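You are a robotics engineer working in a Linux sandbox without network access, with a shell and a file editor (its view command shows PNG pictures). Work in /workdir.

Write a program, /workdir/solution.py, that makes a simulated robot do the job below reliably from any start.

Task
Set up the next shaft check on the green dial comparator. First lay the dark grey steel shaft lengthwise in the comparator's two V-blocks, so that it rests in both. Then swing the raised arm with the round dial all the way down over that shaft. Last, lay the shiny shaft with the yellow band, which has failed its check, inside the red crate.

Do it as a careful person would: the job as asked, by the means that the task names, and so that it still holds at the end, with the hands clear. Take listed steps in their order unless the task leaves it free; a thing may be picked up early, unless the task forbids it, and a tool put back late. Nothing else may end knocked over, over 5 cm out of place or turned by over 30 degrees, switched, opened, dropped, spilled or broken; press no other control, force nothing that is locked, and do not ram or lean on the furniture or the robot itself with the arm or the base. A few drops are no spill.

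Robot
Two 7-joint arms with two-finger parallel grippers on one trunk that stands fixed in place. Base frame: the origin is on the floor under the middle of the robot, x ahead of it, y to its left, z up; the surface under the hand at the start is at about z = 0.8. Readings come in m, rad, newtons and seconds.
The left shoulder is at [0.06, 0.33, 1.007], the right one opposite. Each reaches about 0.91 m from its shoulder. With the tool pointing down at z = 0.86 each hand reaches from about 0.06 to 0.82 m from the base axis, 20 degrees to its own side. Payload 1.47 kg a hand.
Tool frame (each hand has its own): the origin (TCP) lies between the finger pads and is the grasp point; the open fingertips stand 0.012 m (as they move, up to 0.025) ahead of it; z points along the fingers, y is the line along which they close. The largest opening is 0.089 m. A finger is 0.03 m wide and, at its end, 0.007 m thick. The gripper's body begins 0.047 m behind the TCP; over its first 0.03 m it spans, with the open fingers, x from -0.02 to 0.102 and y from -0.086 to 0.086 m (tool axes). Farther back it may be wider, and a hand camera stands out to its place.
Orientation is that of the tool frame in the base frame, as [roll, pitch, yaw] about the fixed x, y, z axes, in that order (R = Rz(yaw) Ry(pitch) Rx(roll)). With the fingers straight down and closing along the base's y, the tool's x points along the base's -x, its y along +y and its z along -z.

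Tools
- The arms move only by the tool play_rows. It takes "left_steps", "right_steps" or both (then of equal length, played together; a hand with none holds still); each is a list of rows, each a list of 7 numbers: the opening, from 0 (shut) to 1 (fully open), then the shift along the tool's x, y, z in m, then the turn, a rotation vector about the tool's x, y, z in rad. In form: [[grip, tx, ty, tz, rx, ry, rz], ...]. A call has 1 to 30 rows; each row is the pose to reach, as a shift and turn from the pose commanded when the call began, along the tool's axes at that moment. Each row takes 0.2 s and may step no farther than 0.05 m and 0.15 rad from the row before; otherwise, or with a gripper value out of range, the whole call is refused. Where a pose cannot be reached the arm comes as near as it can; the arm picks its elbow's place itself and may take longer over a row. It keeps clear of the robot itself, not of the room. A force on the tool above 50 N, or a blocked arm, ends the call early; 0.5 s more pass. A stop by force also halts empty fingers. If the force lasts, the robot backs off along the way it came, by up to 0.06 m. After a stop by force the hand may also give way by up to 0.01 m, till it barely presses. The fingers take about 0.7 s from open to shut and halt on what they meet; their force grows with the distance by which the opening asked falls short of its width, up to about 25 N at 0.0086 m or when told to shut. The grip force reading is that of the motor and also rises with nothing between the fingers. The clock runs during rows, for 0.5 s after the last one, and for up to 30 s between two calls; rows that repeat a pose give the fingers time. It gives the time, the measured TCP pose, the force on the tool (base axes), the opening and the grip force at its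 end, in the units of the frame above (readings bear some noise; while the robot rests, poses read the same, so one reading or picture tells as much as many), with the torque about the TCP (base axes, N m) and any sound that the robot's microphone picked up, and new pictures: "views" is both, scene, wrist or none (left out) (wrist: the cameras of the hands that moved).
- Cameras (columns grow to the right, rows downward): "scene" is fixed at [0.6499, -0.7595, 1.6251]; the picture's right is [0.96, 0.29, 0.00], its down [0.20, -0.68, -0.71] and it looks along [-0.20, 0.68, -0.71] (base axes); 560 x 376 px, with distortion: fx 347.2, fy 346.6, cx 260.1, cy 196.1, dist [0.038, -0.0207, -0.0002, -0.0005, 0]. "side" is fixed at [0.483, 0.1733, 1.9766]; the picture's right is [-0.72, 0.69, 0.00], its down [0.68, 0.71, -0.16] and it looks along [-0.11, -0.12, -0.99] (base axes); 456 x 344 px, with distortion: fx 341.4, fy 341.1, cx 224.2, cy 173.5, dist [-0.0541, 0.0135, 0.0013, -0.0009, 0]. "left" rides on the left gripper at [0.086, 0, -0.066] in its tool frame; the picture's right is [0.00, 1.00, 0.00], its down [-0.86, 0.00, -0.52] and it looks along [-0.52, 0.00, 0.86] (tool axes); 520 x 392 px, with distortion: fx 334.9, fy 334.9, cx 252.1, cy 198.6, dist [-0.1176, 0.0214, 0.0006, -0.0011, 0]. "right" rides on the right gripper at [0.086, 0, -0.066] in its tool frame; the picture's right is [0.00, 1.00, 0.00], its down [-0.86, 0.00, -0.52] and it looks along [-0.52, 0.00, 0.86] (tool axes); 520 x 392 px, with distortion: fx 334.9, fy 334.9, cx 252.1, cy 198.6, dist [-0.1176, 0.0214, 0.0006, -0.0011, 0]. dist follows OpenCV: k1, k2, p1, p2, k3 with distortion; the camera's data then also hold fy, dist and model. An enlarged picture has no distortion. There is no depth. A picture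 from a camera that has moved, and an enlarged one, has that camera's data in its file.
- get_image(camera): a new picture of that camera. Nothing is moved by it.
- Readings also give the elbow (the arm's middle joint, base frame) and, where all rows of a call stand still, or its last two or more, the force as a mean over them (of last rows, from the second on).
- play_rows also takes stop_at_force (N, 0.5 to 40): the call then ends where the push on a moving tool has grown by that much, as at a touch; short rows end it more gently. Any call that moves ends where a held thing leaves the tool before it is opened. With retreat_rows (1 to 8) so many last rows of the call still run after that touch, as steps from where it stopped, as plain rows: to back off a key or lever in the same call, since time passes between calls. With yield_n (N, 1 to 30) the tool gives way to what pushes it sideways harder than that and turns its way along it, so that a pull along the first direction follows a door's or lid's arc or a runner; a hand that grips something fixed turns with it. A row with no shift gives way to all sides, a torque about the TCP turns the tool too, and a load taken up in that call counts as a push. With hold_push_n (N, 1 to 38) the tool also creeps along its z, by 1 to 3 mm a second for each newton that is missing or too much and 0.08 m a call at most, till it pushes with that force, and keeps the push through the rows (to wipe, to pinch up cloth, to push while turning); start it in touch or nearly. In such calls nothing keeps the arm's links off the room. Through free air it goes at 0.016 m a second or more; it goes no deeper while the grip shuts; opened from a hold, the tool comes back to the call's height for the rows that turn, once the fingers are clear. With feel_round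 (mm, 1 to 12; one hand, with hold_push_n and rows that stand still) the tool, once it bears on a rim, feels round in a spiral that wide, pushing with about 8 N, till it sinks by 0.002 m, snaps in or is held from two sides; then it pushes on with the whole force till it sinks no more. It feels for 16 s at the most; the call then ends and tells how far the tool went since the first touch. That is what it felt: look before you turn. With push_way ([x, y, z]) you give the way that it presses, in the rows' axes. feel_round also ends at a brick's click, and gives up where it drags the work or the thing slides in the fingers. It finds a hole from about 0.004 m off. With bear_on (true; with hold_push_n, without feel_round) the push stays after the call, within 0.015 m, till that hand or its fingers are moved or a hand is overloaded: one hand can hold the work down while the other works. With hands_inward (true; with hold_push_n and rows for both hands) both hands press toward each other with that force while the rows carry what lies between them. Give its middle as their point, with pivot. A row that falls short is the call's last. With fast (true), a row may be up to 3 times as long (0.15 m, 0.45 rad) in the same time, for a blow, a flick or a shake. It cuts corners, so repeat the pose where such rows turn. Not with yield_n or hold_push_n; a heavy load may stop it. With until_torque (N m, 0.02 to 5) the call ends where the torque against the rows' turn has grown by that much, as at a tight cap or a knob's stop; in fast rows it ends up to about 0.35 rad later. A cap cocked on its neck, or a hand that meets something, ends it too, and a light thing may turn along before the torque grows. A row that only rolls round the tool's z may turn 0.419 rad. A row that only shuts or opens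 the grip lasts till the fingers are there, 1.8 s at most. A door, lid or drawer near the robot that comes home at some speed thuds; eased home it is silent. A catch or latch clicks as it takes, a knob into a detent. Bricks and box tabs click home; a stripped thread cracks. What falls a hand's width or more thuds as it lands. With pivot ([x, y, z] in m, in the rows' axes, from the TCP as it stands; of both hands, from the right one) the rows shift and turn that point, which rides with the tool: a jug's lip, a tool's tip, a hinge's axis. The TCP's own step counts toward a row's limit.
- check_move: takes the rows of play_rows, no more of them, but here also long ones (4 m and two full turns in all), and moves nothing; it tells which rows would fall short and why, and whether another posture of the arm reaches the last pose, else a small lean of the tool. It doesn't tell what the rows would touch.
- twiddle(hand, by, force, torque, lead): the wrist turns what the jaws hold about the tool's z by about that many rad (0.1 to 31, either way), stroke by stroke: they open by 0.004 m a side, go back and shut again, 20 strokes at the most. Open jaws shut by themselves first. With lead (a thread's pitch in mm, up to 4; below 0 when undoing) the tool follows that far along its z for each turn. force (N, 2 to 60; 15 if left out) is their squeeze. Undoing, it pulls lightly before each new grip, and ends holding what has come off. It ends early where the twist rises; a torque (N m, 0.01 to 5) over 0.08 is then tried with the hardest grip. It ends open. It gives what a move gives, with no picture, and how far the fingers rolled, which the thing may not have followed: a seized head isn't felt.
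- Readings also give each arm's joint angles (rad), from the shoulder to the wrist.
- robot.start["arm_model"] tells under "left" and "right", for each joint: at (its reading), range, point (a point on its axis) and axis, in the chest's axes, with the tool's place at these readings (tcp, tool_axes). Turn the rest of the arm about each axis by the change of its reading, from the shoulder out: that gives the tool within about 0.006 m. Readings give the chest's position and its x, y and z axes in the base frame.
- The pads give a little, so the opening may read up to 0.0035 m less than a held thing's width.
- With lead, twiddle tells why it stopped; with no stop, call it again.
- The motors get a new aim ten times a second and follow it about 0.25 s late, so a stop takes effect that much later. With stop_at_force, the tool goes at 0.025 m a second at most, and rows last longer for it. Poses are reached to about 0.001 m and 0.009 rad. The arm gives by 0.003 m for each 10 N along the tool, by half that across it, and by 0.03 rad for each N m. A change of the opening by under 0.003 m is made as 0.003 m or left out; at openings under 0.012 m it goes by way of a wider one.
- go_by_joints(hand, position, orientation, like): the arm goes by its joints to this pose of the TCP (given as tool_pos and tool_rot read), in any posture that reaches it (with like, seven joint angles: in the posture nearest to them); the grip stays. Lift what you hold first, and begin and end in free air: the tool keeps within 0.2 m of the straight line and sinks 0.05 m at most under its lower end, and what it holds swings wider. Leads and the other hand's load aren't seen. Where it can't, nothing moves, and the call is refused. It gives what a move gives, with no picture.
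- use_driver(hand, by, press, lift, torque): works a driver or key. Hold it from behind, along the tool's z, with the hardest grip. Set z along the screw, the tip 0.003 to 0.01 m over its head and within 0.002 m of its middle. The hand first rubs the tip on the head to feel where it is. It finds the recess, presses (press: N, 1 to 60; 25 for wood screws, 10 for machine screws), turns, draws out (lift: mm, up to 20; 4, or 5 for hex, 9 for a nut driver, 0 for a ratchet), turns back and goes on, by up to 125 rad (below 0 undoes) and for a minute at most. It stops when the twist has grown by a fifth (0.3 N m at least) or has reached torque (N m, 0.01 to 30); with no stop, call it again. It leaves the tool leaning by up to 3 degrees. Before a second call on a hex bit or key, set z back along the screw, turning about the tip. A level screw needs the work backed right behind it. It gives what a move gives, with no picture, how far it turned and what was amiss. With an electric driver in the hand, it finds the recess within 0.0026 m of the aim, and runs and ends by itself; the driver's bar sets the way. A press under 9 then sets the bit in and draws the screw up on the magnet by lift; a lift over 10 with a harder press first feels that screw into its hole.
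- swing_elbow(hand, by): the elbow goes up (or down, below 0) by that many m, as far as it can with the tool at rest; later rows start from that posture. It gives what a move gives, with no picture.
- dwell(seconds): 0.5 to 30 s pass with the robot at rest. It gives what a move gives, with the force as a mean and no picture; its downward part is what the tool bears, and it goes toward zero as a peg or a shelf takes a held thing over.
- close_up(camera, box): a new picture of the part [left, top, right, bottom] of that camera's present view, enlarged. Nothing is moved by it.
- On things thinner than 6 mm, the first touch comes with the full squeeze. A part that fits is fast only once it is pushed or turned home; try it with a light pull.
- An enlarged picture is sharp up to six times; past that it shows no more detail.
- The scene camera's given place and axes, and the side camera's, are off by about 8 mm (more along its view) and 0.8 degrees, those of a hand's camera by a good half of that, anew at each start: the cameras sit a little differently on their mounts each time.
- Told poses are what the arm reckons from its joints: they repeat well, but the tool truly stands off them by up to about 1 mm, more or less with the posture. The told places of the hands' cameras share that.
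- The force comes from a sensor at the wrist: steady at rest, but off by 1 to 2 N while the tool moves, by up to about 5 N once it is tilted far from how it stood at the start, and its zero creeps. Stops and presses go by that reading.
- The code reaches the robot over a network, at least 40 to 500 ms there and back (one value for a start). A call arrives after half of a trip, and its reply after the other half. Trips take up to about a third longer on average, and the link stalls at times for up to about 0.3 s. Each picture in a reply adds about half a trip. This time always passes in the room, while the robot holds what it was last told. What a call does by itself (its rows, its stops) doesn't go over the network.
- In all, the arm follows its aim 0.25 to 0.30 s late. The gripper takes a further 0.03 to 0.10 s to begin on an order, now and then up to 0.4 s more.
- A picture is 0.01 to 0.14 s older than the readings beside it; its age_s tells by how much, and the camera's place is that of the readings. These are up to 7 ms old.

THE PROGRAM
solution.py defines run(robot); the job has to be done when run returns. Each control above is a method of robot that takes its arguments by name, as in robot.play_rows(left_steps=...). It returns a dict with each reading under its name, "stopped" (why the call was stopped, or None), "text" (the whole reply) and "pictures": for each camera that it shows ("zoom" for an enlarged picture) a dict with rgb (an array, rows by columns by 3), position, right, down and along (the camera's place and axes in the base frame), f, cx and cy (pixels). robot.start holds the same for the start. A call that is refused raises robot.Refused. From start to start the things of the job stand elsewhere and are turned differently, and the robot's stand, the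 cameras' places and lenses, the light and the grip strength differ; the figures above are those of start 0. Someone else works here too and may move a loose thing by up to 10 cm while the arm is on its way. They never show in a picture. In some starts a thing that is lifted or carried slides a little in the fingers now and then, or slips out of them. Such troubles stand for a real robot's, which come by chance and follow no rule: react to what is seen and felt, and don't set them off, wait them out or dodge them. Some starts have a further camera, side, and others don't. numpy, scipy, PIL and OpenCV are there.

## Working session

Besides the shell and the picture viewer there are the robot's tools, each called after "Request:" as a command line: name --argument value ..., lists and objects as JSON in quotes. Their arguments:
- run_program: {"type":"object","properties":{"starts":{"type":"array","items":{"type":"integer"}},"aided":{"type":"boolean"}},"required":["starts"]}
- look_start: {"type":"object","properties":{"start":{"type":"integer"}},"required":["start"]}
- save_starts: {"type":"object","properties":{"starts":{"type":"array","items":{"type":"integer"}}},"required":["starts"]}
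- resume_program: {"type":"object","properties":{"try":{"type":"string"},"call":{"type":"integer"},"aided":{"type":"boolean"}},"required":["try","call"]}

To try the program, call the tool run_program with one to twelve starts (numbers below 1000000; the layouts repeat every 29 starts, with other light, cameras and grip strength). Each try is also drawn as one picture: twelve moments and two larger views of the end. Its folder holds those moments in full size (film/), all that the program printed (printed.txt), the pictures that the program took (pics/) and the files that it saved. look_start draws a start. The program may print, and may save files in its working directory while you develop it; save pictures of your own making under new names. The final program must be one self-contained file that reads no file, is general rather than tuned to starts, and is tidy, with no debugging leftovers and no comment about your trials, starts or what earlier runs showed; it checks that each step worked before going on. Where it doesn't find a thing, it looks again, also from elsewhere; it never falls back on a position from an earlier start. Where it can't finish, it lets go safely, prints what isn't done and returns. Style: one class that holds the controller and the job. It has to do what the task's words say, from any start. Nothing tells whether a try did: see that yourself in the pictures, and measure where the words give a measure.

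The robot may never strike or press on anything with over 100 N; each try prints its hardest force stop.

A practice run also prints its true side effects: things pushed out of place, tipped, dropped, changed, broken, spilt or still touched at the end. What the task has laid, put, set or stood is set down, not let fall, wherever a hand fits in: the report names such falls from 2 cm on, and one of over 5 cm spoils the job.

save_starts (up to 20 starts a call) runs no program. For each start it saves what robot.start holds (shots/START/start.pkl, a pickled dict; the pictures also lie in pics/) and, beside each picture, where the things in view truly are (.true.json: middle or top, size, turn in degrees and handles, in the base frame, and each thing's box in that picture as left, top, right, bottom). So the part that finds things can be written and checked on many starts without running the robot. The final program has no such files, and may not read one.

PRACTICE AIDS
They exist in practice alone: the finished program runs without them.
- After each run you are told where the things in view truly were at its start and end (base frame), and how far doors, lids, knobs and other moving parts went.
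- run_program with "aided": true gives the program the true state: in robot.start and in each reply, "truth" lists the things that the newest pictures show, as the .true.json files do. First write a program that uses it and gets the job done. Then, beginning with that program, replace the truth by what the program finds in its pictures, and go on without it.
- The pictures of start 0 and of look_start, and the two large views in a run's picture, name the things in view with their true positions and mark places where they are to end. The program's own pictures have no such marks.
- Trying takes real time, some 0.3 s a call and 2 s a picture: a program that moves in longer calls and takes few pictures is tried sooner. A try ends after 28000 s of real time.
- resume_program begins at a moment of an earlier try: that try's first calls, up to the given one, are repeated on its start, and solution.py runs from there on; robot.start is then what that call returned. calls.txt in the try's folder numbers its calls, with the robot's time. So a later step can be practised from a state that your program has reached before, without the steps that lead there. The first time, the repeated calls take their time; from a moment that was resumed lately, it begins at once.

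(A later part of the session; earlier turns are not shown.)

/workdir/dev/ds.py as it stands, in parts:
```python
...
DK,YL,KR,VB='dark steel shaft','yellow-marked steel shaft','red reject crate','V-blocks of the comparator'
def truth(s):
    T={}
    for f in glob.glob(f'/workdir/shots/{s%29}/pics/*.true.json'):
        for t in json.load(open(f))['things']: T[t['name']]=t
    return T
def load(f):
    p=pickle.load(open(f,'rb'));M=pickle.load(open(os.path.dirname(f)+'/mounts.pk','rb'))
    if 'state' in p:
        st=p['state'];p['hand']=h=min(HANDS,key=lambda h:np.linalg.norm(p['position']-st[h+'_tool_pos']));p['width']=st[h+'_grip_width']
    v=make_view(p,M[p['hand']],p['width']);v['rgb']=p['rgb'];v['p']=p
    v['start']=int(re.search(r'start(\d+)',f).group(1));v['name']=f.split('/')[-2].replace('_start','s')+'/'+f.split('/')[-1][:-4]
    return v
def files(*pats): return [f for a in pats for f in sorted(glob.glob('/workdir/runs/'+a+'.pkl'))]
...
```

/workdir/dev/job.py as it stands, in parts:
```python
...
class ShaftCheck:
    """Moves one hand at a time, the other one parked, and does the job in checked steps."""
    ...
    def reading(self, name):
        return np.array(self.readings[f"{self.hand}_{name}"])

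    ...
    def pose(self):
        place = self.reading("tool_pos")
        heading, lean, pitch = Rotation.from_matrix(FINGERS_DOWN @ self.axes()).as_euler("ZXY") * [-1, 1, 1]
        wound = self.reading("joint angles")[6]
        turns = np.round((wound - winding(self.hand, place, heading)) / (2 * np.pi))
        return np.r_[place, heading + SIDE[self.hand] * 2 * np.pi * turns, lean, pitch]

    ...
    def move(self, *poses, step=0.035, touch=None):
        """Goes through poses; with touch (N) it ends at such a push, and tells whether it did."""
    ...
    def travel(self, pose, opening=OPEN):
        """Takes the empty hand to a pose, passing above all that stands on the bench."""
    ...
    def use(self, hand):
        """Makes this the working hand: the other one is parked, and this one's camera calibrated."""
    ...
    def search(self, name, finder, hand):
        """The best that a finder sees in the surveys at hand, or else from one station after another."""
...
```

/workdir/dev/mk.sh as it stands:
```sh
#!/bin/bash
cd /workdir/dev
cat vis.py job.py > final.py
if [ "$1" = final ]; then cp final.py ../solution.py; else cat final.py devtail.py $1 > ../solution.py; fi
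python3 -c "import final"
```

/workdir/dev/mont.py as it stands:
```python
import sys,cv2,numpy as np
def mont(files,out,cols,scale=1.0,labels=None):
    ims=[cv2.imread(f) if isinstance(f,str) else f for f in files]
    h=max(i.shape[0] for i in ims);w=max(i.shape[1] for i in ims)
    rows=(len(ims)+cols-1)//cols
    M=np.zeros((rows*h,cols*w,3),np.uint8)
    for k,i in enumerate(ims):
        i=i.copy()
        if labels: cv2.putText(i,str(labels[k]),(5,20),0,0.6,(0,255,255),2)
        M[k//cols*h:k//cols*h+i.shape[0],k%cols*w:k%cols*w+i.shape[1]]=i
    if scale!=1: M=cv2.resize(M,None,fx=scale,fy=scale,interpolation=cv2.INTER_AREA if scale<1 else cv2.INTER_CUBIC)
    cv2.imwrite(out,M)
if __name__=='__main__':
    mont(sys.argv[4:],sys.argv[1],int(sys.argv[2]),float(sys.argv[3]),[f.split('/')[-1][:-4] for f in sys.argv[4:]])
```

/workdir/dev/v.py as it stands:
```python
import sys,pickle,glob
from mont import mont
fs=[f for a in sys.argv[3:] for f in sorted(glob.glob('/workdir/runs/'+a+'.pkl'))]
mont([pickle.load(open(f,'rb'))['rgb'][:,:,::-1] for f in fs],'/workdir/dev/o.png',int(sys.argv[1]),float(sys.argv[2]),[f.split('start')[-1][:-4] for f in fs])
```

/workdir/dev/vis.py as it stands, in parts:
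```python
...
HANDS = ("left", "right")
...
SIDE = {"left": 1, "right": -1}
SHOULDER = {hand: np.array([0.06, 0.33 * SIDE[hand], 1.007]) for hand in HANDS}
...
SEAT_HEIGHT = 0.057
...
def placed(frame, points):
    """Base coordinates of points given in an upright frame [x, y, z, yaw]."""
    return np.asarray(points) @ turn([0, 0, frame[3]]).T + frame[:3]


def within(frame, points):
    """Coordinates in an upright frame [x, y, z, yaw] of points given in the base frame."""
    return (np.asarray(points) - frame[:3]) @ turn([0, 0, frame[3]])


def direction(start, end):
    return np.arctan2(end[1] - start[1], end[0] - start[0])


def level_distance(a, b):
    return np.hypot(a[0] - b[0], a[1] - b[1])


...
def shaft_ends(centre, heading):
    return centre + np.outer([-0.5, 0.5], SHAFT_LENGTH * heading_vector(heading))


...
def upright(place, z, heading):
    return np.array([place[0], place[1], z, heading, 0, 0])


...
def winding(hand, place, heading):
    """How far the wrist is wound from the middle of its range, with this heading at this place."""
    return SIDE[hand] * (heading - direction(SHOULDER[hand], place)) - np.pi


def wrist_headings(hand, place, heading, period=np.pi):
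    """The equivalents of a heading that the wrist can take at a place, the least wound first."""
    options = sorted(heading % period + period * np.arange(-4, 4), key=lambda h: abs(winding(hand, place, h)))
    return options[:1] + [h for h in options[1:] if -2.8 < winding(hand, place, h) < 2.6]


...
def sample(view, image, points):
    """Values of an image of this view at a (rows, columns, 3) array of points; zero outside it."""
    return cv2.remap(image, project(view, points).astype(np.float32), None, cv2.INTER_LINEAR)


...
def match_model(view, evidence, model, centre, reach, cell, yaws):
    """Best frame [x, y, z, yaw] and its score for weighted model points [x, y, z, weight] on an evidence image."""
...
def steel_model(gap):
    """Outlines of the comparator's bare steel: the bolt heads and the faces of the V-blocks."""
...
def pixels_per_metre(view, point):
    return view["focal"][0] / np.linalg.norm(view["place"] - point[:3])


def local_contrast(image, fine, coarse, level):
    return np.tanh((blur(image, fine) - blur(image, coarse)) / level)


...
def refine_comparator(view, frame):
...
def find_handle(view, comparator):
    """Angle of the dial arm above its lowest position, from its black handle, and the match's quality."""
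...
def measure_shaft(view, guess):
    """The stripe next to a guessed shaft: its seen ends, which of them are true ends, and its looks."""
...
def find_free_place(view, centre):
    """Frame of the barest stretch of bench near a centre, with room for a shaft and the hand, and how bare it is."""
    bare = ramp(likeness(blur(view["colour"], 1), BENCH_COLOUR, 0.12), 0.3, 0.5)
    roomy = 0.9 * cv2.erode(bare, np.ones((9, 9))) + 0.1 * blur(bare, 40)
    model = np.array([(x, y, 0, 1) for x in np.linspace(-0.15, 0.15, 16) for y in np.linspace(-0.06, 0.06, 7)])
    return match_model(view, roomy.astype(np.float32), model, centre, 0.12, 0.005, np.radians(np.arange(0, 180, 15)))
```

Request:
run_program --starts '[113,112,101,96,109,110]'

```text
start 113: the program ran to its end; ended at 356 s after 147 calls; force stops 1, the hardest at 53 N; side effects: none; picture: runs/009_start113/film.png
truly, at the start (base frame, m): dark steel shaft middle [0.292, -0.206, 0.805], turned -91.0 degrees; V-blocks of the comparator top [0.625, -0.13, 0.852], turned -90.0 degrees; dial arm middle [0.716, -0.134, 0.976], turned to 75.0 degrees (shut 0.0, open 100.0); yellow-marked steel shaft middle [0.546, -0.269, 0.805], turned -12.0 degrees; red reject crate top [0.412, 0.367, 0.814], turned 108.0 degrees; dial plunger middle [0.663, -0.13, 0.975], slid to -0.0 (shut 0.0, open 0.008); 10 mm GO ring gauge middle [0.585, 0.145, 0.805], turned -78.0 degrees; 8 mm GO ring gauge middle [0.585, 0.065, 0.805], turned -103.0 degrees; reject crate middle [0.412, 0.367, 0.837], turned 108.0 degrees
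truly, at the end (base frame, m): dark steel shaft middle [0.625, -0.133, 0.857], turned 90.0 degrees; V-blocks of the comparator top [0.625, -0.13, 0.852], turned -90.0 degrees; dial arm middle [0.638, -0.134, 0.925], turned to -0.0 degrees (shut 0.0, open 100.0); yellow-marked steel shaft middle [0.413, 0.361, 0.819], turned 83.0 degrees; red reject crate top [0.412, 0.367, 0.814], turned 108.0 degrees; reject crate middle [0.412, 0.367, 0.837], turned 108.0 degrees
truly, parts that move: dial arm turns from 0 (shut) to 100 (open) degrees: 75 at the start, -0 to 75 on the way, -0 at the end; dial plunger slides from 0 (shut) to 8 (open) mm: -0 at the start, -0 to 2.5 on the way, 2.5 at the end; sliding jaw of the caliper slides from 0 (shut) to 130 (open) mm: 20 at the start, 20 to 20 on the way, 20 at the end; lid of the gauge case turns from 0 (shut) to 105 (open) degrees: -0 at the start, -0 to -0 on the way, -0 at the end; dial needle turns from 0 (shut) to 576 (open) degrees: -0.1 at the start, -0.1 to 180.4 on the way, 180.4 at the end; right bench drawer slides from 0 (shut) to 340 (open) mm: 0 at the start, 0 to 0 on the way, 0 at the end; left bench drawer slides from 0 (shut) to 340 (open) mm: 0 at the start, 0 to 0 on the way, 0 at the end
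Setback: stopped in row 14 (right hand): the force on the tool passed its limit at 53 N (the readings are from after the stop); the commanded pose is now the measured one.
Setback: the shaft slipped out of the fingers.
Setback: the hand met something on its way.
All three steps are done.

start 112: the program ran to its end; ended at 252 s after 94 calls; force stops 0; side effects: none; picture: runs/009_start112/film.png
truly, at the start (base frame, m): dark steel shaft middle [0.457, -0.084, 0.805], turned -58.0 degrees; V-blocks of the comparator top [0.575, -0.08, 0.852], turned -90.0 degrees; dial arm middle [0.666, -0.084, 0.976], turned to 75.0 degrees (shut 0.0, open 100.0); yellow-marked steel shaft middle [0.386, -0.263, 0.805], turned 175.0 degrees; red reject crate top [0.347, 0.472, 0.814], turned -112.0 degrees; dial plunger middle [0.613, -0.08, 0.975], slid to -0.0 (shut 0.0, open 0.008); 8 mm GO ring gauge middle [0.535, 0.115, 0.805], turned -103.0 degrees; 10 mm GO ring gauge middle [0.535, 0.195, 0.805], turned -78.0 degrees
truly, at the end (base frame, m): dark steel shaft middle [0.575, -0.08, 0.857], turned 90.0 degrees; V-blocks of the comparator top [0.575, -0.08, 0.852], turned -90.0 degrees; dial arm middle [0.588, -0.084, 0.925], turned to -0.0 degrees (shut 0.0, open 100.0); yellow-marked steel shaft middle [0.346, 0.467, 0.819], turned -87.0 degrees; red reject crate top [0.347, 0.472, 0.814], turned -112.0 degrees; reject crate middle [0.347, 0.472, 0.837], turned -112.0 degrees
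truly, parts that move: dial arm turns from 0 (shut) to 100 (open) degrees: 75 at the start, -0 to 75.5 on the way, -0 at the end; dial plunger slides from 0 (shut) to 8 (open) mm: -0 at the start, -0 to 2.5 on the way, 2.5 at the end; dial needle turns from 0 (shut) to 576 (open) degrees: -0.1 at the start, -0.1 to 180.4 on the way, 180.4 at the end; sliding jaw of the caliper slides from 0 (shut) to 130 (open) mm: 20 at the start, 20 to 20 on the way, 20 at the end; lid of the gauge case turns from 0 (shut) to 105 (open) degrees: -0 at the start, -0 to -0 on the way, -0 at the end
All three steps are done.

start 101: the program ran to its end; ended at 255 s after 95 calls; force stops 0; side effects: none; picture: runs/009_start101/film.png
truly, at the start (base frame, m): dark steel shaft middle [0.438, 0.011, 0.805], turned -69.0 degrees; V-blocks of the comparator top [0.625, -0.13, 0.852], turned -90.0 degrees; dial arm middle [0.716, -0.134, 0.976], turned to 75.0 degrees (shut 0.0, open 100.0); yellow-marked steel shaft middle [0.371, -0.336, 0.805], turned 177.0 degrees; red reject crate top [0.379, 0.267, 0.814], turned 180.0 degrees; reject crate middle [0.379, 0.267, 0.837], turned 180.0 degrees; 8 mm GO ring gauge middle [0.585, 0.065, 0.805], turned -103.0 degrees; dial plunger middle [0.663, -0.13, 0.975], slid to -0.0 (shut 0.0, open 0.008); 10 mm GO ring gauge middle [0.585, 0.145, 0.805], turned -78.0 degrees; lid of the gauge case middle [0.729, 0.1, 0.824], turned to -0.0 degrees (shut 0.0, open 105.0); wooden gauge case middle [0.73, 0.1, 0.81], turned -90.0 degrees
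truly, at the end (base frame, m): dark steel shaft middle [0.625, -0.131, 0.857], turned 90.0 degrees; V-blocks of the comparator top [0.625, -0.13, 0.852], turned -90.0 degrees; dial arm middle [0.638, -0.134, 0.925], turned to -0.0 degrees (shut 0.0, open 100.0); yellow-marked steel shaft middle [0.383, 0.266, 0.819], turned -25.0 degrees; red reject crate top [0.379, 0.267, 0.814], turned 180.0 degrees
truly, parts that move: dial arm turns from 0 (shut) to 100 (open) degrees: 75 at the start, -0 to 75.3 on the way, -0 at the end; dial plunger slides from 0 (shut) to 8 (open) mm: -0 at the start, -0 to 2.5 on the way, 2.5 at the end; lid of the gauge case turns from 0 (shut) to 105 (open) degrees: -0 at the start, -0 to -0 on the way, -0 at the end; sliding jaw of the caliper slides from 0 (shut) to 130 (open) mm: 20 at the start, 20 to 20 on the way, 20 at the end
All three steps are done.

start 96: the program ran to its end; ended at 192 s after 67 calls; force stops 0; side effects: none; picture: runs/009_start96/film.png
truly, at the start (base frame, m): dark steel shaft middle [0.325, -0.262, 0.805], turned 96.0 degrees; V-blocks of the comparator top [0.625, -0.13, 0.852], turned -90.0 degrees; dial arm middle [0.716, -0.134, 0.976], turned to 75.0 degrees (shut 0.0, open 100.0); yellow-marked steel shaft middle [0.394, -0.302, 0.805], turned 95.0 degrees; red reject crate top [0.452, 0.196, 0.814], turned -90.0 degrees; dial plunger middle [0.663, -0.13, 0.975], slid to -0.0 (shut 0.0, open 0.008); reject crate middle [0.452, 0.196, 0.837], turned -90.0 degrees; 8 mm GO ring gauge middle [0.585, 0.065, 0.805], turned -103.0 degrees; 10 mm GO ring gauge middle [0.585, 0.145, 0.805], turned -78.0 degrees; lid of the gauge case middle [0.729, 0.1, 0.824], turned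 to -0.0 degrees (shut 0.0, open 105.0); wooden gauge case middle [0.73, 0.1, 0.81], turned -90.0 degrees
truly, at the end (base frame, m): dark steel shaft middle [0.625, -0.134, 0.857], turned -90.0 degrees; V-blocks of the comparator top [0.625, -0.13, 0.852], turned -90.0 degrees; dial arm middle [0.638, -0.134, 0.925], turned to -0.0 degrees (shut 0.0, open 100.0); yellow-marked steel shaft middle [0.452, 0.192, 0.819], turned -66.0 degrees; red reject crate top [0.452, 0.196, 0.814], turned -90.0 degrees
truly, parts that move: dial arm turns from 0 (shut) to 100 (open) degrees: 75 at the start, -0 to 75.9 on the way, -0 at the end; dial plunger slides from 0 (shut) to 8 (open) mm: -0 at the start, -0 to 2.5 on the way, 2.5 at the end; lid of the gauge case turns from 0 (shut) to 105 (open) degrees: -0 at the start, -0 to -0 on the way, -0 at the end; sliding jaw of the caliper slides from 0 (shut) to 130 (open) mm: 20 at the start, 20 to 20 on the way, 20 at the end; right bench drawer slides from 0 (shut) to 340 (open) mm: 0 at the start, 0 to 0 on the way, 0 at the end
All three steps are done.

start 109: the program ran to its end; ended at 865 s after 275 calls; force stops 0; side effects: none; picture: runs/009_start109/film.png
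truly, at the start (base frame, m): dark steel shaft middle [0.401, -0.215, 0.805], turned -89.0 degrees; V-blocks of the comparator top [0.575, -0.13, 0.852], turned -90.0 degrees; dial arm middle [0.666, -0.134, 0.976], turned to 75.0 degrees (shut 0.0, open 100.0); yellow-marked steel shaft middle [0.347, -0.223, 0.805], turned -96.0 degrees; red reject crate top [0.36, 0.2, 0.814], turned -90.0 degrees; dial plunger middle [0.613, -0.13, 0.975], slid to -0.0 (shut 0.0, open 0.008); reject crate middle [0.36, 0.2, 0.837], turned -90.0 degrees; dial needle middle [0.665, -0.13, 1.001], turned to -0.1 degrees (shut 0.0, open 576.0); 8 mm GO ring gauge middle [0.535, 0.065, 0.805], turned -103.0 degrees; 10 mm GO ring gauge middle [0.535, 0.145, 0.805], turned -78.0 degrees; lid of the gauge case middle [0.679, 0.1, 0.824], turned to -0.0 degrees (shut 0.0, open 105.0); wooden gauge case middle [0.68, 0.1, 0.81], turned -90.0 degrees
truly, at the end (base frame, m): dark steel shaft middle [0.575, -0.134, 0.857], turned 90.0 degrees; V-blocks of the comparator top [0.575, -0.13, 0.852], turned -90.0 degrees; dial arm middle [0.588, -0.134, 0.925], turned to -0.0 degrees (shut 0.0, open 100.0); yellow-marked steel shaft middle [0.361, 0.197, 0.819], turned 115.0 degrees; red reject crate top [0.36, 0.2, 0.814], turned -90.0 degrees
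truly, parts that move: dial arm turns from 0 (shut) to 100 (open) degrees: 75 at the start, -0 to 77.1 on the way, -0 at the end; dial plunger slides from 0 (shut) to 8 (open) mm: -0 at the start, -0 to 2.5 on the way, 2.5 at the end; dial needle turns from 0 (shut) to 576 (open) degrees: -0.1 at the start, -0.1 to 180.4 on the way, 180.4 at the end; lid of the gauge case turns from 0 (shut) to 105 (open) degrees: -0 at the start, -0 to -0 on the way, -0 at the end; sliding jaw of the caliper slides from 0 (shut) to 130 (open) mm: 20 at the start, 20 to 20 on the way, 20 at the end
Setback: the shaft isn't seen in the crate.
Setback: the shaft is nowhere to be seen.
Setback: the shaft is nowhere to be seen.
Setback: the hand met something on its way.
Setback: the hand met something on its way.
Setback: the shaft is nowhere to be seen.
Not done: lay the banded shaft in the red crate.

start 110: the program ran to its end; ended at 172 s after 64 calls; force stops 0; side effects: none; picture: runs/009_start110/film.png
truly, at the start (base frame, m): dark steel shaft middle [0.516, 0.002, 0.805], turned 10.0 degrees; V-blocks of the comparator top [0.625, -0.13, 0.852], turned -90.0 degrees; dial arm middle [0.716, -0.134, 0.976], turned to 75.0 degrees (shut 0.0, open 100.0); yellow-marked steel shaft middle [0.395, -0.368, 0.805], turned 94.0 degrees; red reject crate top [0.395, 0.208, 0.814], turned 83.0 degrees; dial plunger middle [0.663, -0.13, 0.975], slid to -0.0 (shut 0.0, open 0.008); reject crate middle [0.395, 0.208, 0.837], turned 83.0 degrees; 8 mm GO ring gauge middle [0.585, 0.065, 0.805], turned -103.0 degrees
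truly, at the end (base frame, m): dark steel shaft middle [0.625, -0.13, 0.857], turned -90.0 degrees; V-blocks of the comparator top [0.625, -0.13, 0.852], turned -90.0 degrees; dial arm middle [0.638, -0.134, 0.925], turned to -0.0 degrees (shut 0.0, open 100.0); yellow-marked steel shaft middle [0.395, 0.206, 0.819], turned 109.0 degrees; red reject crate top [0.395, 0.208, 0.814], turned 83.0 degrees
truly, parts that move: dial arm turns from 0 (shut) to 100 (open) degrees: 75 at the start, -0 to 75.4 on the way, -0 at the end; dial plunger slides from 0 (shut) to 8 (open) mm: -0 at the start, -0 to 2.5 on the way, 2.5 at the end; sliding jaw of the caliper slides from 0 (shut) to 130 (open) mm: 20 at the start, 20 to 20 on the way, 20 at the end; lid of the gauge case turns from 0 (shut) to 105 (open) degrees: -0 at the start, -0 to -0 on the way, -0 at the end; dial needle turns from 0 (shut) to 576 (open) degrees: -0.1 at the start, -0.1 to 180.4 on the way, 180.4 at the end
All three steps are done.
```

```bash
cd /workdir; grep -B5 -A2 -E "FAIL|passed|left the|w 0.000" runs/009_start113/log.txt | cut -c1-290; echo; grep -B4 "FAIL the hand" runs/009_start109/log.txt | cut -c1-200; grep -h PARK runs/009_start11[03]/log.txt | cut -c1-250 | head -8
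```

```text
159.7 approach<touch_down<pick_up r [0.5451, -0.2703, 0.8349] [-192.0, 0.0, 0.0] q [-0.9, 0.4, 1.0, 2.1, -0.5, 0.8, 0.7] F [0.0, 0.4, 0.5] w 0.0255 0.0
162.8 touch_down<pick_up<pass_on r [0.5458, -0.2701, 0.8252] [-192.0, 0.0, -0.0] q [-0.8, 0.5, 1.0, 2.1, -0.5, 0.8, 0.7] F [-0.1, 0.6, 0.5] w 0.0255 0.0 TOUCH
163.7 pick_up<pass_on<fetch r [0.5458, -0.27, 0.8261] [-192.0, 0.0, -0.0] q [-0.8, 0.5, 1.0, 2.1, -0.5, 0.8, 0.7] F [0.1, 0.6, 0.2] w 0.0255 0.0
164.9 set_fingers<pick_up<pass_on r [0.5457, -0.27, 0.8263] [-191.0, -0.0, 0.0] q [-0.8, 0.5, 1.0, 2.1, -0.5, 0.8, 0.7] F [-0.1, 0.5, 0.2] w 0.0091 28.0
166.7 back_off<pick_up<pass_on r [0.5452, -0.2701, 0.9295] [-191.0, -0.0, -0.0] q [-1.0, 0.3, 1.2, 2.0, -0.3, 1.0, 0.5] F [0.0, 0.4, -0.9] w 0.0091 28.5
170.0 lay_on_bench<pass_on<fetch r [0.4722, -0.1362, 0.9088] [-125.0, 0.0, -4.0] q [-0.9, 0.3, 1.4, 2.1, -0.4, 1.1, -0.2] F [0.6, 0.6, -0.3] w 0.0426 5.4 stops so far: 1, the hardest at 53 N stopped in row 14 (right hand): the force on the tool passed its limit at 53 N (the readings are fr
FAIL stopped in row 14 (right hand): the force on the tool passed its limit at 53 N (the readings are from after the stop); the commanded pose is now the measured one
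171.1 back_off<let_go r [0.4727, -0.1335, 0.9307] [-121.0, 0.0, -4.0] q [-0.9, 0.3, 1.5, 2.1, -0.4, 1.1, -0.3] F [0.0, 0.6, 0.2] w 0.0 22.5 stops so far: 1, the hardest at 53 N
172.3 set_fingers<let_go r [0.4727, -0.1337, 0.9305] [-121.0, 0.0, -4.0] q [-0.9, 0.3, 1.5, 2.1, -0.4, 1.1, -0.3] F [0.1, 0.6, 0.2] w 0.0258 0.0 stops so far: 1, the hardest at 53 N
--
  PIC 22_homein
219.4 travel<hover<home_in r [0.5645, -0.0951, 0.9801] [-169.0, 0.0, -0.0] q [-0.4, 0.5, 1.1, 1.6, -0.5, 1.3, 0.6] F [0.1, 0.6, -0.2] w 0.0889 0.0 stops so far: 1, the hardest at 53 N
  PIC 23_homein
221.7 pick_up<pass_on<fetch r [0.5036, -0.1465, 0.9293] [-164.0, -0.0, 0.0] q [-0.9, 0.3, 1.4, 2.1, -0.3, 1.0, 0.4] F [0.3, 0.4, -0.1] w 0.0255 0.2 stops so far: 1, the hardest at 53 N
226.0 approach<pick_up<pass_on r [0.5042, -0.1469, 0.8492] [-164.0, -0.0, -0.0] q [-0.7, 0.4, 1.1, 2.1, -0.5, 0.9, 0.5] F [0.9, 0.6, 0.1] w 0.0255 0.1 stops so far: 1, the hardest at 53 N TOUCH
FAIL the hand met something on its way
228.0 back_off<park<_park r [0.5042, -0.1478, 0.9797] [-164.0, 0.0, -0.0] q [-1.0, 0.2, 1.4, 2.0, -0.2, 1.2, 0.3] F [0.6, 0.3, 0.0] w 0.0255 0.1 stops so far: 1, the hardest at 53 N
229.6 park<_park<use r [0.5042, -0.148, 1.1099] [-164.0, 0.0, -0.0] q [-1.0, 0.2, 1.5, 1.6, -0.2, 1.5, 0.2] F [0.2, 0.6, 0.2] w 0.0255 0.0 stops so far: 1, the hardest at 53 N

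620.3 pick_up<fetch<reject_banded_shaft l [0.3572, 0.2061, 0.9304] [115.0, 0.0, 0.0] q [0.4, -0.5, -0.0, 2.6, -0.0, 1.0, -0.7] F [0.3, -0.2, 0.5] w 0.0256 0.1
624.7 approach<pick_up<fetch l [0.3574, 0.2062, 0.8412] [115.0, 0.0, 0.0] q [0.4, -0.3, -0.0, 2.7, -0.0, 0.7, -0.7] F [0.1, -0.1, 0.6] w 0.0256 0.0
  PIC 70_pickup
626.6 approach<touch_down<pick_up l [0.3573, 0.2062, 0.8392] [115.0, 0.0, 0.0] q [0.4, -0.3, -0.0, 2.7, -0.0, 0.7, -0.7] F [0.1, -0.1, 0.8] w 0.0256 0.1 TOUCH
FAIL the hand met something on its way
--
699.5 pick_up<fetch<reject_banded_shaft l [0.3591, 0.2043, 0.9299] [115.0, -0.0, 0.0] q [0.4, -0.5, -0.0, 2.6, -0.0, 1.0, -0.7] F [0.0, 0.0, 0.3] w 0.0263 0.1
703.9 approach<pick_up<fetch l [0.3591, 0.2039, 0.8417] [115.0, 0.0, 0.0] q [0.4, -0.3, -0.0, 2.7, -0.0, 0.7, -0.7] F [0.4, 0.1, 0.6] w 0.0263 0.0
  PIC 81_pickup
705.8 approach<touch_down<pick_up l [0.3593, 0.2029, 0.8392] [115.0, 0.0, 0.0] q [0.4, -0.3, -0.0, 2.7, -0.0, 0.7, -0.7] F [0.0, -0.1, 0.6] w 0.0263 0.2 TOUCH
FAIL the hand met something on its way
4.4 PARK use left [0.25, 0.6, 1.15, 4.71, -0.0, -0.0] [-0.9, -0.5, -0.0, 1.9, -0.0, 1.7, 0.6]
76.7 PARK travel right [0.25, -0.6, 1.15, -4.71, -0.0, 0.0] [-1.0, -0.5, -0.0, 1.9, -0.0, 1.6, 0.6]
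123.0 PARK travel right [0.25, -0.6, 1.15, -4.71, -0.0, 0.0] [-1.0, -0.5, 0.0, 1.9, -0.0, 1.6, 0.6]
172.2 PARK withdraw right [0.25, -0.6, 1.15, -4.71, -0.0, 0.0] [-0.9, -0.5, -0.0, 2.0, -0.0, 1.6, 0.6]
4.3 PARK use left [0.25, 0.6, 1.15, 4.71, -0.0, 0.0] [-1.0, -0.5, -0.0, 2.0, 0.0, 1.6, 0.6]
74.7 PARK travel right [0.25, -0.6, 1.15, -4.71, 0.01, -0.0] [-0.9, -0.5, -0.0, 2.0, -0.0, 1.6, 0.6]
107.6 PARK use right [0.25, -0.6, 1.15, -4.71, 0.0, 0.0] [-1.0, -0.5, 0.0, 1.9, 0.0, 1.6, 0.6]
143.7 PARK use left [0.25, 0.6, 1.15, 4.71, 0.0, 0.0] [-1.0, -0.5, -0.0, 2.0, -0.0, 1.6, 0.6]
```

View /workdir/runs/009_start113/film.png

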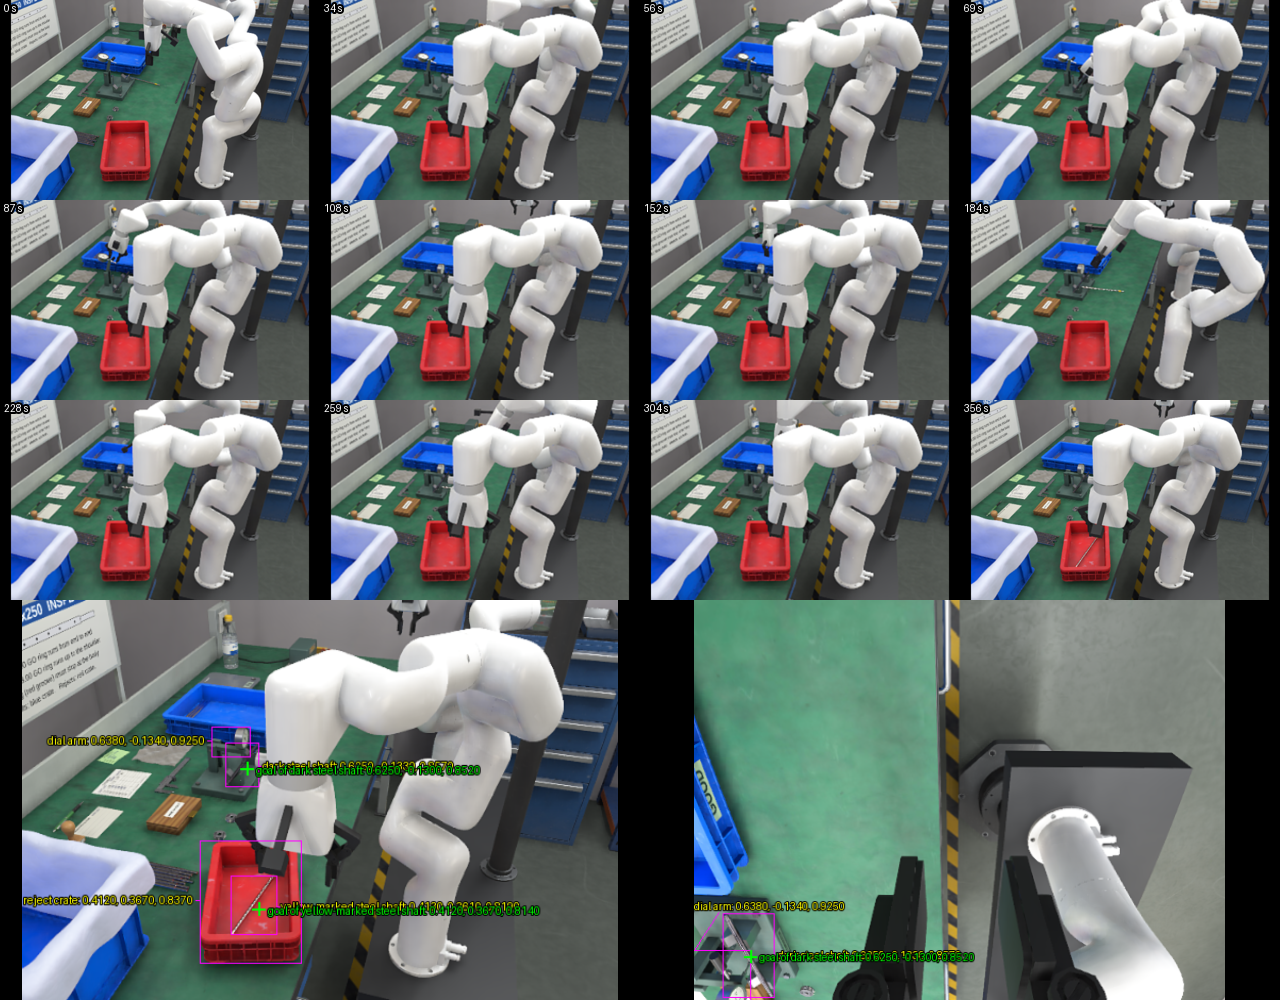

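```bash
cd /workdir/dev; grep "^170.0" ../runs/009_start113/log.txt; python3 - <<'E'
from ds import *
v=load(files('009_start113/*passon')[0])
pl,b=find_free_place(v,np.array([.39,0,.8]));print(pl,b,np.degrees(wrist_headings('right',pl,pl[3])))
a=np.array([.5452,-.2701,np.radians(-191)]);e=np.r_[pl[:2],wrist_headings('right',pl,pl[3])[0]]
n=int(max(np.linalg.norm((e-a)[:2])/.035,abs(e[2]-a[2])/.13))+1
for k,p in enumerate(np.linspace(a,e,n+1)):
    print(k,p[:2],round(np.degrees(p[2])),(shaft_ends(np.r_[p[:2],0],p[2])[:,:2]-[.625,-.13]).round(3).tolist())
E
python3 v.py 4 0.7 '009_start113/1[3-9]*' '009_start113/2*'; ls ../runs/009_start113/film
```

```text
170.0 lay_on_bench<pass_on<fetch r [0.4722, -0.1362, 0.9088] [-125.0, 0.0, -4.0] q [-0.9, 0.3, 1.4, 2.1, -0.4, 1.1, -0.2] F [0.6, 0.6, -0.3] w 0.0426 5.4 stops so far: 1, the hardest at 53 N stopped in row 14 (right hand): the force on the tool passed its limit at 53 N (the readings are from after the stop); the commanded pose is now the measured one
[ 0.435 -0.04   0.8    1.571] 0.9970395224434989 [ -90. -270.]
0 [ 0.545 -0.27 ] -191 [[0.043, -0.164], [-0.203, -0.116]]
1 [ 0.537 -0.254] -184 [[0.037, -0.132], [-0.212, -0.115]]
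2 [ 0.529 -0.237] -177 [[0.029, -0.1], [-0.22, -0.115]]
3 [ 0.522 -0.221] -169 [[0.019, -0.068], [-0.226, -0.114]]
4 [ 0.514 -0.204] -162 [[0.008, -0.036], [-0.23, -0.113]]
5 [ 0.506 -0.188] -155 [[-0.006, -0.005], [-0.232, -0.111]]
6 [ 0.498 -0.171] -148 [[-0.021, 0.025], [-0.233, -0.108]]
7 [ 0.49  -0.155] -140 [[-0.038, 0.054], [-0.231, -0.105]]
8 [ 0.482 -0.139] -133 [[-0.057, 0.082], [-0.228, -0.1]]
9 [ 0.474 -0.122] -126 [[-0.077, 0.109], [-0.224, -0.093]]
10 [ 0.466 -0.106] -119 [[-0.098, 0.134], [-0.219, -0.085]]
11 [ 0.459 -0.089] -112 [[-0.12, 0.157], [-0.212, -0.075]]
12 [ 0.451 -0.073] -104 [[-0.143, 0.178], [-0.205, -0.064]]
13 [ 0.443 -0.056] -97 [[-0.166, 0.198], [-0.198, -0.05]]
14 [ 0.435 -0.04 ] -90 [[-0.19, 0.215], [-0.19, -0.035]]
00_0s.png
01_34s.png
02_56s.png
03_69s.png
04_87s.png
05_108s.png
06_152s.png
07_184s.png
08_228s.png
09_259s.png
10_304s.png
11_356s.png
```

```bash
cd /workdir/dev; cat > rs.py <<'E'
from ds import *
import ast
for d in [d for a in sys.argv[1:] for d in sorted(glob.glob(f'/workdir/runs/{a}*'))]:
    s=int(d.split('start')[-1]);T=truth(s);L=open(d+'/log.txt').read().split('\n');o=[]
    for l in L:
        if 'set_fingers<pick_up' in l:
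            p=np.array(ast.literal_eval(re.search(r'\[.*?\]',l).group()));n=min((DK,YL),key=lambda n:level_distance(p,T[n]['centre']))
            o.append(f"{l.split()[2]}:{n[0]}{level_distance(p,T[n]['centre'])*1e3:.0f}")
        if 'lay_down' in l and 'TOUCH' in l: o.append('z%.4f'%ast.literal_eval(re.search(r'\[.*?\]',l).group())[2])
    tags=[l.split('_')[-1] for l in L if 'PIC' in l]
    print(d.split('/')[-1],s%29,*o,{t[:4]:tags.count(t) for t in('survey','homein','carrytocrate')},'oor',sum('out of reach' in l for l in L),[l[5:45] for l in L if l.startswith('FAIL')])
E
python3 rs.py 008 009
cat > x1.py <<'E'

def run(robot):
    s=ShaftCheck(robot);s.mount={h:np.zeros(6) for h in HANDS}
    for h,places in (('right',[(0.5,-0.15),(0.3,-0.25),(0.42,0.1)]),('left',[(0.4,-0.1),(0.35,0.25)])):
        s.use(h)
        for pl in places:
            for sg in (1,-1):
                az=direction(SHOULDER[h],pl)
                try:
                    s.travel(upright(pl,1.0,az+SIDE[h]*np.pi))
                    for w in (2.7,np.pi,3.4):
                        s.move(upright(pl,1.0,az+SIDE[h]*(np.pi+sg*w)));s.move(upright(pl,0.91,az+SIDE[h]*(np.pi+sg*w)))
                        print(h,pl,sg*round(w,2),round(winding(h,pl,s.pose()[3]),2),s.reading('joint angles').round(1).tolist(),s.reading('elbow').round(2).tolist())
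                except RuntimeError as e: print(h,pl,sg,e)
E
./mk.sh x1.py
```

```text
008_start58 0 r:d2 z0.8775 r:y1 z0.8253 l:d64 z0.8399 {'surv': 9, 'home': 3, 'carr': 1} oor 0 ["the shaft isn't seen in the crate"]
008_start59 1 r:d2 z0.8765 l:y2 z0.8410 {'surv': 9, 'home': 2, 'carr': 1} oor 0 ["the shaft isn't seen in the crate"]
008_start64 6 r:d2 z0.8767 l:y2 z0.8398 {'surv': 9, 'home': 2, 'carr': 1} oor 0 ["the shaft isn't seen in the crate"]
008_start84 26 r:d2 z0.8772 {'surv': 21, 'home': 6, 'carr': 0} oor 5 ['the hand fell short of its goal', 'the hand fell short of its goal', 'the hand fell short of its goal', 'the hand fell short of its goal', 'the hand fell short of its goal']
009_start101 14 r:d2 z0.8761 r:y1 z0.8261 l:d98 z0.8405 {'surv': 6, 'home': 3, 'carr': 1} oor 0 []
009_start109 22 r:d1 z0.8756 r:y1 z0.8406 {'surv': 87, 'home': 5, 'carr': 1} oor 0 ["the shaft isn't seen in the crate", 'the shaft is nowhere to be seen', 'the shaft is nowhere to be seen', 'the hand met something on its way', 'the hand met something on its way', 'the shaft is nowhere to be seen']
009_start110 23 r:d1 z0.8760 r:y1 z0.8397 {'surv': 3, 'home': 2, 'carr': 1} oor 0 []
009_start112 25 r:d1 z0.8766 r:y1 z0.8259 l:d148 z0.8404 {'surv': 6, 'home': 3, 'carr': 1} oor 0 []
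009_start113 26 r:d1 z0.8739 r:y1 r:y130 z0.8248 l:d259 z0.8390 {'surv': 12, 'home': 11, 'carr': 1} oor 0 ['stopped in row 14 (right hand): the forc', 'the hand met something on its way']
009_start96 9 r:d1 z0.8752 r:y1 z0.8409 {'surv': 3, 'home': 2, 'carr': 1} oor 0 []
```

Request:
run_program --starts '[0]' --aided true

```text
start 0: the program ran to its end; ended at 221 s after 90 calls; force stops 0; side effects: none; picture: runs/010_start0/film.png
truly, at the start (base frame, m): dark steel shaft middle [0.384, 0.0, 0.805], turned -150.0 degrees; V-blocks of the comparator top [0.625, -0.18, 0.852], turned -90.0 degrees; dial arm middle [0.716, -0.184, 0.976], turned to 75.0 degrees (shut 0.0, open 100.0); yellow-marked steel shaft middle [0.346, -0.392, 0.805], turned 108.0 degrees; red reject crate top [0.389, 0.395, 0.814], turned -175.0 degrees; dial plunger middle [0.663, -0.18, 0.975], slid to -0.0 (shut 0.0, open 0.008)
truly, at the end (base frame, m): dark steel shaft middle [0.384, 0.0, 0.805], turned -150.0 degrees; V-blocks of the comparator top [0.625, -0.18, 0.852], turned -90.0 degrees; dial arm middle [0.716, -0.184, 0.976], turned to 75.0 degrees (shut 0.0, open 100.0); yellow-marked steel shaft middle [0.346, -0.392, 0.805], turned 108.0 degrees; red reject crate top [0.389, 0.395, 0.814], turned -175.0 degrees; reject crate middle [0.389, 0.395, 0.837], turned -175.0 degrees; 10 mm GO ring gauge middle [0.585, 0.095, 0.805], turned -78.0 degrees; 8 mm GO ring gauge middle [0.585, 0.015, 0.805], turned -103.0 degrees; left bench drawer middle [0.443, 0.48, 0.652], slid to 0.0 (shut 0.0, open 0.34); steel shaft middle [0.697, 0.275, 0.805], turned 180.0 degrees; steel shaft middle [0.701, 0.244, 0.805], turned 180.0 degrees; steel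 shaft middle [0.698, 0.295, 0.805], turned 180.0 degrees; steel shaft middle [0.697, 0.306, 0.805], turned 180.0 degrees; steel shaft middle [0.709, 0.254, 0.805], turned 180.0 degrees; red-marked steel shaft middle [0.712, 0.265, 0.805], turned 180.0 degrees; steel shaft middle [0.712, 0.285, 0.805], turned 180.0 degrees
truly, parts that move: dial arm turns from 0 (shut) to 100 (open) degrees: 75 at the start, 75 to 75 on the way, 75 at the end; dial plunger slides from 0 (shut) to 8 (open) mm: -0 at the start, -0 to -0 on the way, -0 at the end; lid of the gauge case turns from 0 (shut) to 105 (open) degrees: -0 at the start, -0 to -0 on the way, -0 at the end; sliding jaw of the caliper slides from 0 (shut) to 130 (open) mm: 20 at the start, 20 to 20 on the way, 20 at the end; left bench drawer slides from 0 (shut) to 340 (open) mm: 0 at the start, 0 to 0 on the way, 0 at the end
right (0.5, -0.15) 2.7 2.69 [0.8, 0.1, -0.4, 2.1, 0.0, 0.9, 2.7] [0.13, -0.29, 1.29]
right (0.5, -0.15) 3.14 3.14 [1.7, 0.8, -1.6, 2.0, 0.9, 1.3, 2.5] [0.08, -0.11, 1.21]
right (0.5, -0.15) 3.4 3.4 [1.7, 0.9, -1.6, 2.0, 0.9, 1.3, 2.8] [0.08, -0.1, 1.2]
right (0.5, -0.15) -2.7 -2.7 [2.3, -0.3, -1.9, 2.1, -0.3, 1.0, -2.5] [0.16, -0.36, 1.29]
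right (0.5, -0.15) -3.14 -3.14 [2.2, -0.4, -1.7, 2.1, -0.5, 1.0, -2.8] [0.18, -0.4, 1.27]
right (0.5, -0.15) -3.4 -3.4 [2.2, -0.7, -1.6, 2.1, -0.8, 1.2, -2.9] [0.21, -0.45, 1.23]
right (0.3, -0.25) 2.7 2.7 [-0.8, -1.3, 0.9, 2.7, 0.9, 1.6, 1.9] [-0.1, -0.1, 1.11]
right (0.3, -0.25) 3.14 3.14 [-0.9, -1.4, 1.0, 2.7, 0.9, 1.7, 2.2] [-0.08, -0.08, 1.08]
right (0.3, -0.25) 3.4 3.4 [-1.0, -1.5, 1.0, 2.7, 1.0, 1.7, 2.5] [-0.07, -0.07, 1.06]
right (0.3, -0.25) -2.7 -2.7 [0.6, -0.8, -0.3, 2.8, -0.2, 1.1, -2.5] [-0.06, -0.44, 1.25]
right (0.3, -0.25) -3.14 -3.14 [0.8, -0.8, -0.4, 2.8, -0.3, 1.1, -2.8] [-0.05, -0.47, 1.25]
right (0.3, -0.25) -3.4 -3.4 [1.1, -1.0, -0.7, 2.8, -0.6, 1.3, -2.8] [-0.0, -0.55, 1.2]
right (0.42, 0.1) 2.7 2.7 [1.4, 0.4, -0.6, 1.7, 0.3, 1.1, 2.5] [0.12, -0.18, 1.26]
right (0.42, 0.1) 3.14 3.14 [1.4, 0.4, -0.6, 1.7, 0.3, 1.1, 3.0] [0.11, -0.18, 1.26]
right (0.42, 0.1) 3.4 3.4 [1.7, 0.6, -1.1, 1.7, 0.6, 1.2, 3.0] [0.07, -0.13, 1.23]
right (0.42, 0.1) -2.7 -2.7 [1.1, 0.4, -0.3, 1.7, 0.1, 1.1, -2.8] [0.14, -0.2, 1.26]
right (0.42, 0.1) -3.14 -3.14 [0.5, 0.4, 0.4, 1.7, -0.2, 1.1, -3.0] [0.18, -0.24, 1.26]
right (0.42, 0.1) -3.4 -3.39 [-0.0, 0.6, 1.1, 1.7, -0.6, 1.2, -3.0] [0.26, -0.29, 1.23]
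left (0.4, -0.1) 2.7 2.7 [0.3, 0.4, 0.6, 1.8, -0.3, 1.0, 2.9] [0.19, 0.25, 1.26]
left (0.4, -0.1) 3.14 3.14 [1.3, 0.3, -0.4, 1.8, 0.1, 1.0, 3.0] [0.12, 0.2, 1.27]
left (0.4, -0.1) 3.4 3.4 [1.8, 0.6, -1.1, 1.8, 0.6, 1.2, 3.0] [0.06, 0.14, 1.24]
left (0.4, -0.1) -2.7 -2.7 [1.2, 0.3, -0.3, 1.8, 0.1, 1.0, -2.8] [0.13, 0.2, 1.27]
left (0.4, -0.1) -3.14 -3.14 [0.5, 0.3, 0.5, 1.8, -0.2, 1.0, -3.0] [0.18, 0.24, 1.27]
left (0.4, -0.1) -3.4 -3.4 [-0.0, 0.6, 1.1, 1.8, -0.6, 1.2, -3.0] [0.25, 0.29, 1.23]
left (0.35, 0.25) 2.7 2.7 [-2.5, 0.6, 2.8, 2.7, -0.2, 1.0, 2.9] [-0.02, 0.41, 1.28]
left (0.35, 0.25) 1 the hand fell short of its goal
left (0.35, 0.25) -2.7 -2.7 [0.4, -0.5, -0.1, 2.7, -0.1, 1.0, -2.6] [-0.03, 0.38, 1.29]
left (0.35, 0.25) -3.14 -3.14 [0.6, -0.6, -0.4, 2.7, -0.2, 1.0, -3.0] [-0.02, 0.41, 1.28]
left (0.35, 0.25) -3.4 -3.4 [1.2, -0.8, -0.8, 2.7, -0.6, 1.1, -2.9] [0.02, 0.51, 1.24]
```

```bash
cd /workdir/dev; cat > t7.py <<'E'
from ds import *
last=None;E=[]
for f in files(*[a+'*/*inspect' for a in sys.argv[1:]]):
    v=load(f);V=truth(v['start'])[VB]['top'];fr,q=refine_comparator(v,v['p']['comparator']);a,aq=find_handle(v,fr)
    m=measure_shaft(v,placed(fr,shaft_ends([0,0,SEAT_HEIGHT],np.pi/2)))
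    if v['start']!=last: print('\n',v['start'],end=' ');last=v['start']
    e=np.r_[(fr[:2]-V[:2])*1e3,np.degrees(fr[3])];E.append(e)
    print(*e.round(1),f'q{q:.2f} a{np.degrees(a):.0f}/{aq:.2f}',m and (within(fr,m['ends'])[:,:2]*1e3).round().astype(int).ravel().tolist(),m and f"c{m['cover']:.1f}",end=' | ')
print('\n',np.mean(E,0),np.std(E,0),np.abs(E).max(0))
E
python3 t7.py 008 009
```

```text
 58 2.8 -3.2 -0.6 q0.23 a75/0.76 None None | 1.8 -2.2 0.0 q0.19 a74/0.74 [-1, -129, -1, 124] c0.7 | -1.7 -2.7 1.2 q0.17 a76/0.76 [-1, -128, 5, 125] c0.7 | 2.8 -2.2 -0.8 q0.18 a-6/0.65 [-1, -128, -3, 53] c0.8 | 
 59 -2.1 -0.8 1.4 q0.25 a76/0.81 None None | -1.1 -0.3 0.6 q0.24 a75/0.76 [0, -121, 2, 131] c0.8 | 0.9 0.2 -0.2 q0.21 a74/0.76 [-1, -121, -2, 132] c0.8 | 2.4 -0.3 -0.8 q0.21 a-4/0.68 [0, -120, -3, 52] c0.8 | 
 64 1.9 -2.2 0.0 q0.30 a74/0.73 None None | 1.4 -2.2 0.0 q0.26 a74/0.70 [-1, -123, -1, 128] c0.7 | -0.1 -2.2 0.6 q0.24 a76/0.74 [0, -124, 2, 127] c0.7 | -0.1 -2.2 0.6 q0.25 a0/0.65 [1, -124, 1, 52] c0.7 | 
 84 1.3 -1.7 0.0 q0.26 a74/0.87 None None | 0.3 -0.7 0.0 q0.24 a74/0.77 [0, -125, -2, 128] c0.8 | 0.8 -0.7 0.0 q0.22 a74/0.77 [-1, -124, -2, 128] c0.8 | -0.7 -0.7 0.0 q0.19 a1/0.72 [1, -124, 0, 44] c0.7 | 
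 101 -2.3 -1.9 1.4 q0.27 a76/0.89 None None | -0.8 -1.4 0.6 q0.24 a76/0.84 [0, -124, 3, 129] c0.7 | -1.8 -1.9 0.8 q0.22 a76/0.85 [0, -124, 3, 129] c0.7 | -0.8 -1.9 0.6 q0.22 a0/0.70 [0, -123, 2, 128] c0.6 | 
 109 1.4 -2.3 0.0 q0.25 a76/0.85 None None | -0.1 -1.8 0.0 q0.22 a78/0.82 [1, -127, 1, 125] c0.8 | -0.1 -1.3 0.0 q0.23 a78/0.80 [1, -127, 1, 125] c0.8 | -0.6 -1.8 0.0 q0.20 a2/0.73 [2, -127, -1, 124] c0.7 | 
 110 -1.3 -0.6 1.4 q0.25 a75/0.75 None None | 1.7 -0.1 0.0 q0.21 a74/0.72 [-1, -123, -2, 129] c0.7 | -0.3 -0.6 0.6 q0.25 a75/0.73 [0, -123, 2, 129] c0.7 | -0.8 -0.6 0.6 q0.21 a1/0.67 [0, -124, 2, 53] c0.7 | 
 112 0.5 -1.6 0.0 q0.32 a77/0.78 None None | -1.0 -1.6 1.0 q0.23 a75/0.78 [-1, -123, 3, 129] c0.8 | -1.0 -1.6 1.0 q0.24 a75/0.78 [-1, -123, 3, 129] c0.8 | -0.5 -0.6 0.0 q0.23 a2/0.76 [1, -123, 0, 52] c0.7 | 
 113 0.2 -2.3 0.0 q0.30 a76/0.80 None None | -2.3 -1.8 1.0 q0.25 a76/0.73 [0, -126, 3, 127] c0.8 | -1.8 -1.8 1.0 q0.25 a75/0.76 [0, -126, 3, 126] c0.8 | -1.3 -2.3 0.6 q0.22 a0/0.72 [0, -125, 1, 60] c0.8 | 
 96 -1.0 -1.4 1.4 q0.26 a76/0.88 None None | 0.0 -0.9 0.6 q0.24 a76/0.78 [0, -126, 2, 125] c0.8 | 1.0 -0.9 0.0 q0.25 a75/0.78 [0, -126, -1, 125] c0.8 | -0.5 -0.9 0.6 q0.21 a1/0.73 [0, -127, 2, 123] c0.7 | 
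 [-0.068 -1.465  0.38 ] [1.359 0.78  0.579] [2.756 3.213 1.4  ]
```

```bash
cd /workdir/dev; cat > t8.py <<'E'
from ds import *
def refine2(view, frame, gap=0.0015, fine=0.7):
    scale = pixels_per_metre(view, frame)
    steel = view["colour"][..., 0] + 0.25 * view["colour"][..., 2]
    frame, _ = match_model(view, local_contrast(steel, .0021 * scale, .009 * scale, 0.06), steel_model(0.003), frame, 0.02, 0.0015, frame[3] + np.radians(np.arange(-5, 6)))
    evidence, model = local_contrast(steel, fine*gap * scale, 3*gap * scale, 0.06)*view['clear'], steel_model(gap)
    def misfit(shift): return -np.mean(sample(view, evidence, placed(frame + np.insert(shift, 2, 0), model[None, :, :3])) * model[:, 3])
    fit = optimize.minimize(misfit, np.zeros(3), method="Nelder-Mead", options={"initial_simplex": np.vstack([np.zeros(3), np.diag([.001, .001, .01])])})
    return frame + np.insert(fit.x, 2, 0), -fit.fun
V=[load(f) for f in files('00[789]*/*inspect')]
for nm,fn in [('old',refine_comparator),('nm',refine2),('nm2',lambda v,f:refine2(v,f,.002)),('nm1',lambda v,f:refine2(v,f,.001)),('nm3',lambda v,f:refine2(v,f,.0015,.4))]:
    E=[];rng=np.random.default_rng(0)
    for v in V:
        t=np.r_[truth(v['start'])[VB]['top'][:2],.8,0];f,q=fn(v,t+rng.normal(size=4)*[.004,.004,0,.025]);E.append(np.r_[(f-t)[:2]*1e3,np.degrees(f[3]),q])
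    E=np.array(E);print(nm,E.mean(0),E.std(0),np.abs(E).max(0),E[:,3].min())
E
python3 t8.py
```

```text
old [ 0.165 -1.544  0.157  0.238] [1.274 0.965 0.458 0.033] [3.885 3.679 0.896 0.322] 0.17532322281285337
nm [ 0.428 -1.459  0.014  0.237] [1.269 1.174 0.453 0.035] [3.902 3.875 1.051 0.324] 0.17080857653759027
nm2 [ 0.002 -1.06   0.085  0.303] [1.045 1.003 0.428 0.044] [3.555 3.452 1.087 0.405] 0.21880203022891165
nm1 [ 1.001 -1.338 -0.043  0.15 ] [1.333 1.939 0.59  0.026] [4.006 4.488 2.212 0.211] 0.08962386331864093
nm3 [ 0.524 -1.291 -0.027  0.25 ] [1.298 1.326 0.566 0.039] [3.853 3.869 1.274 0.347] 0.18640779118102632
```

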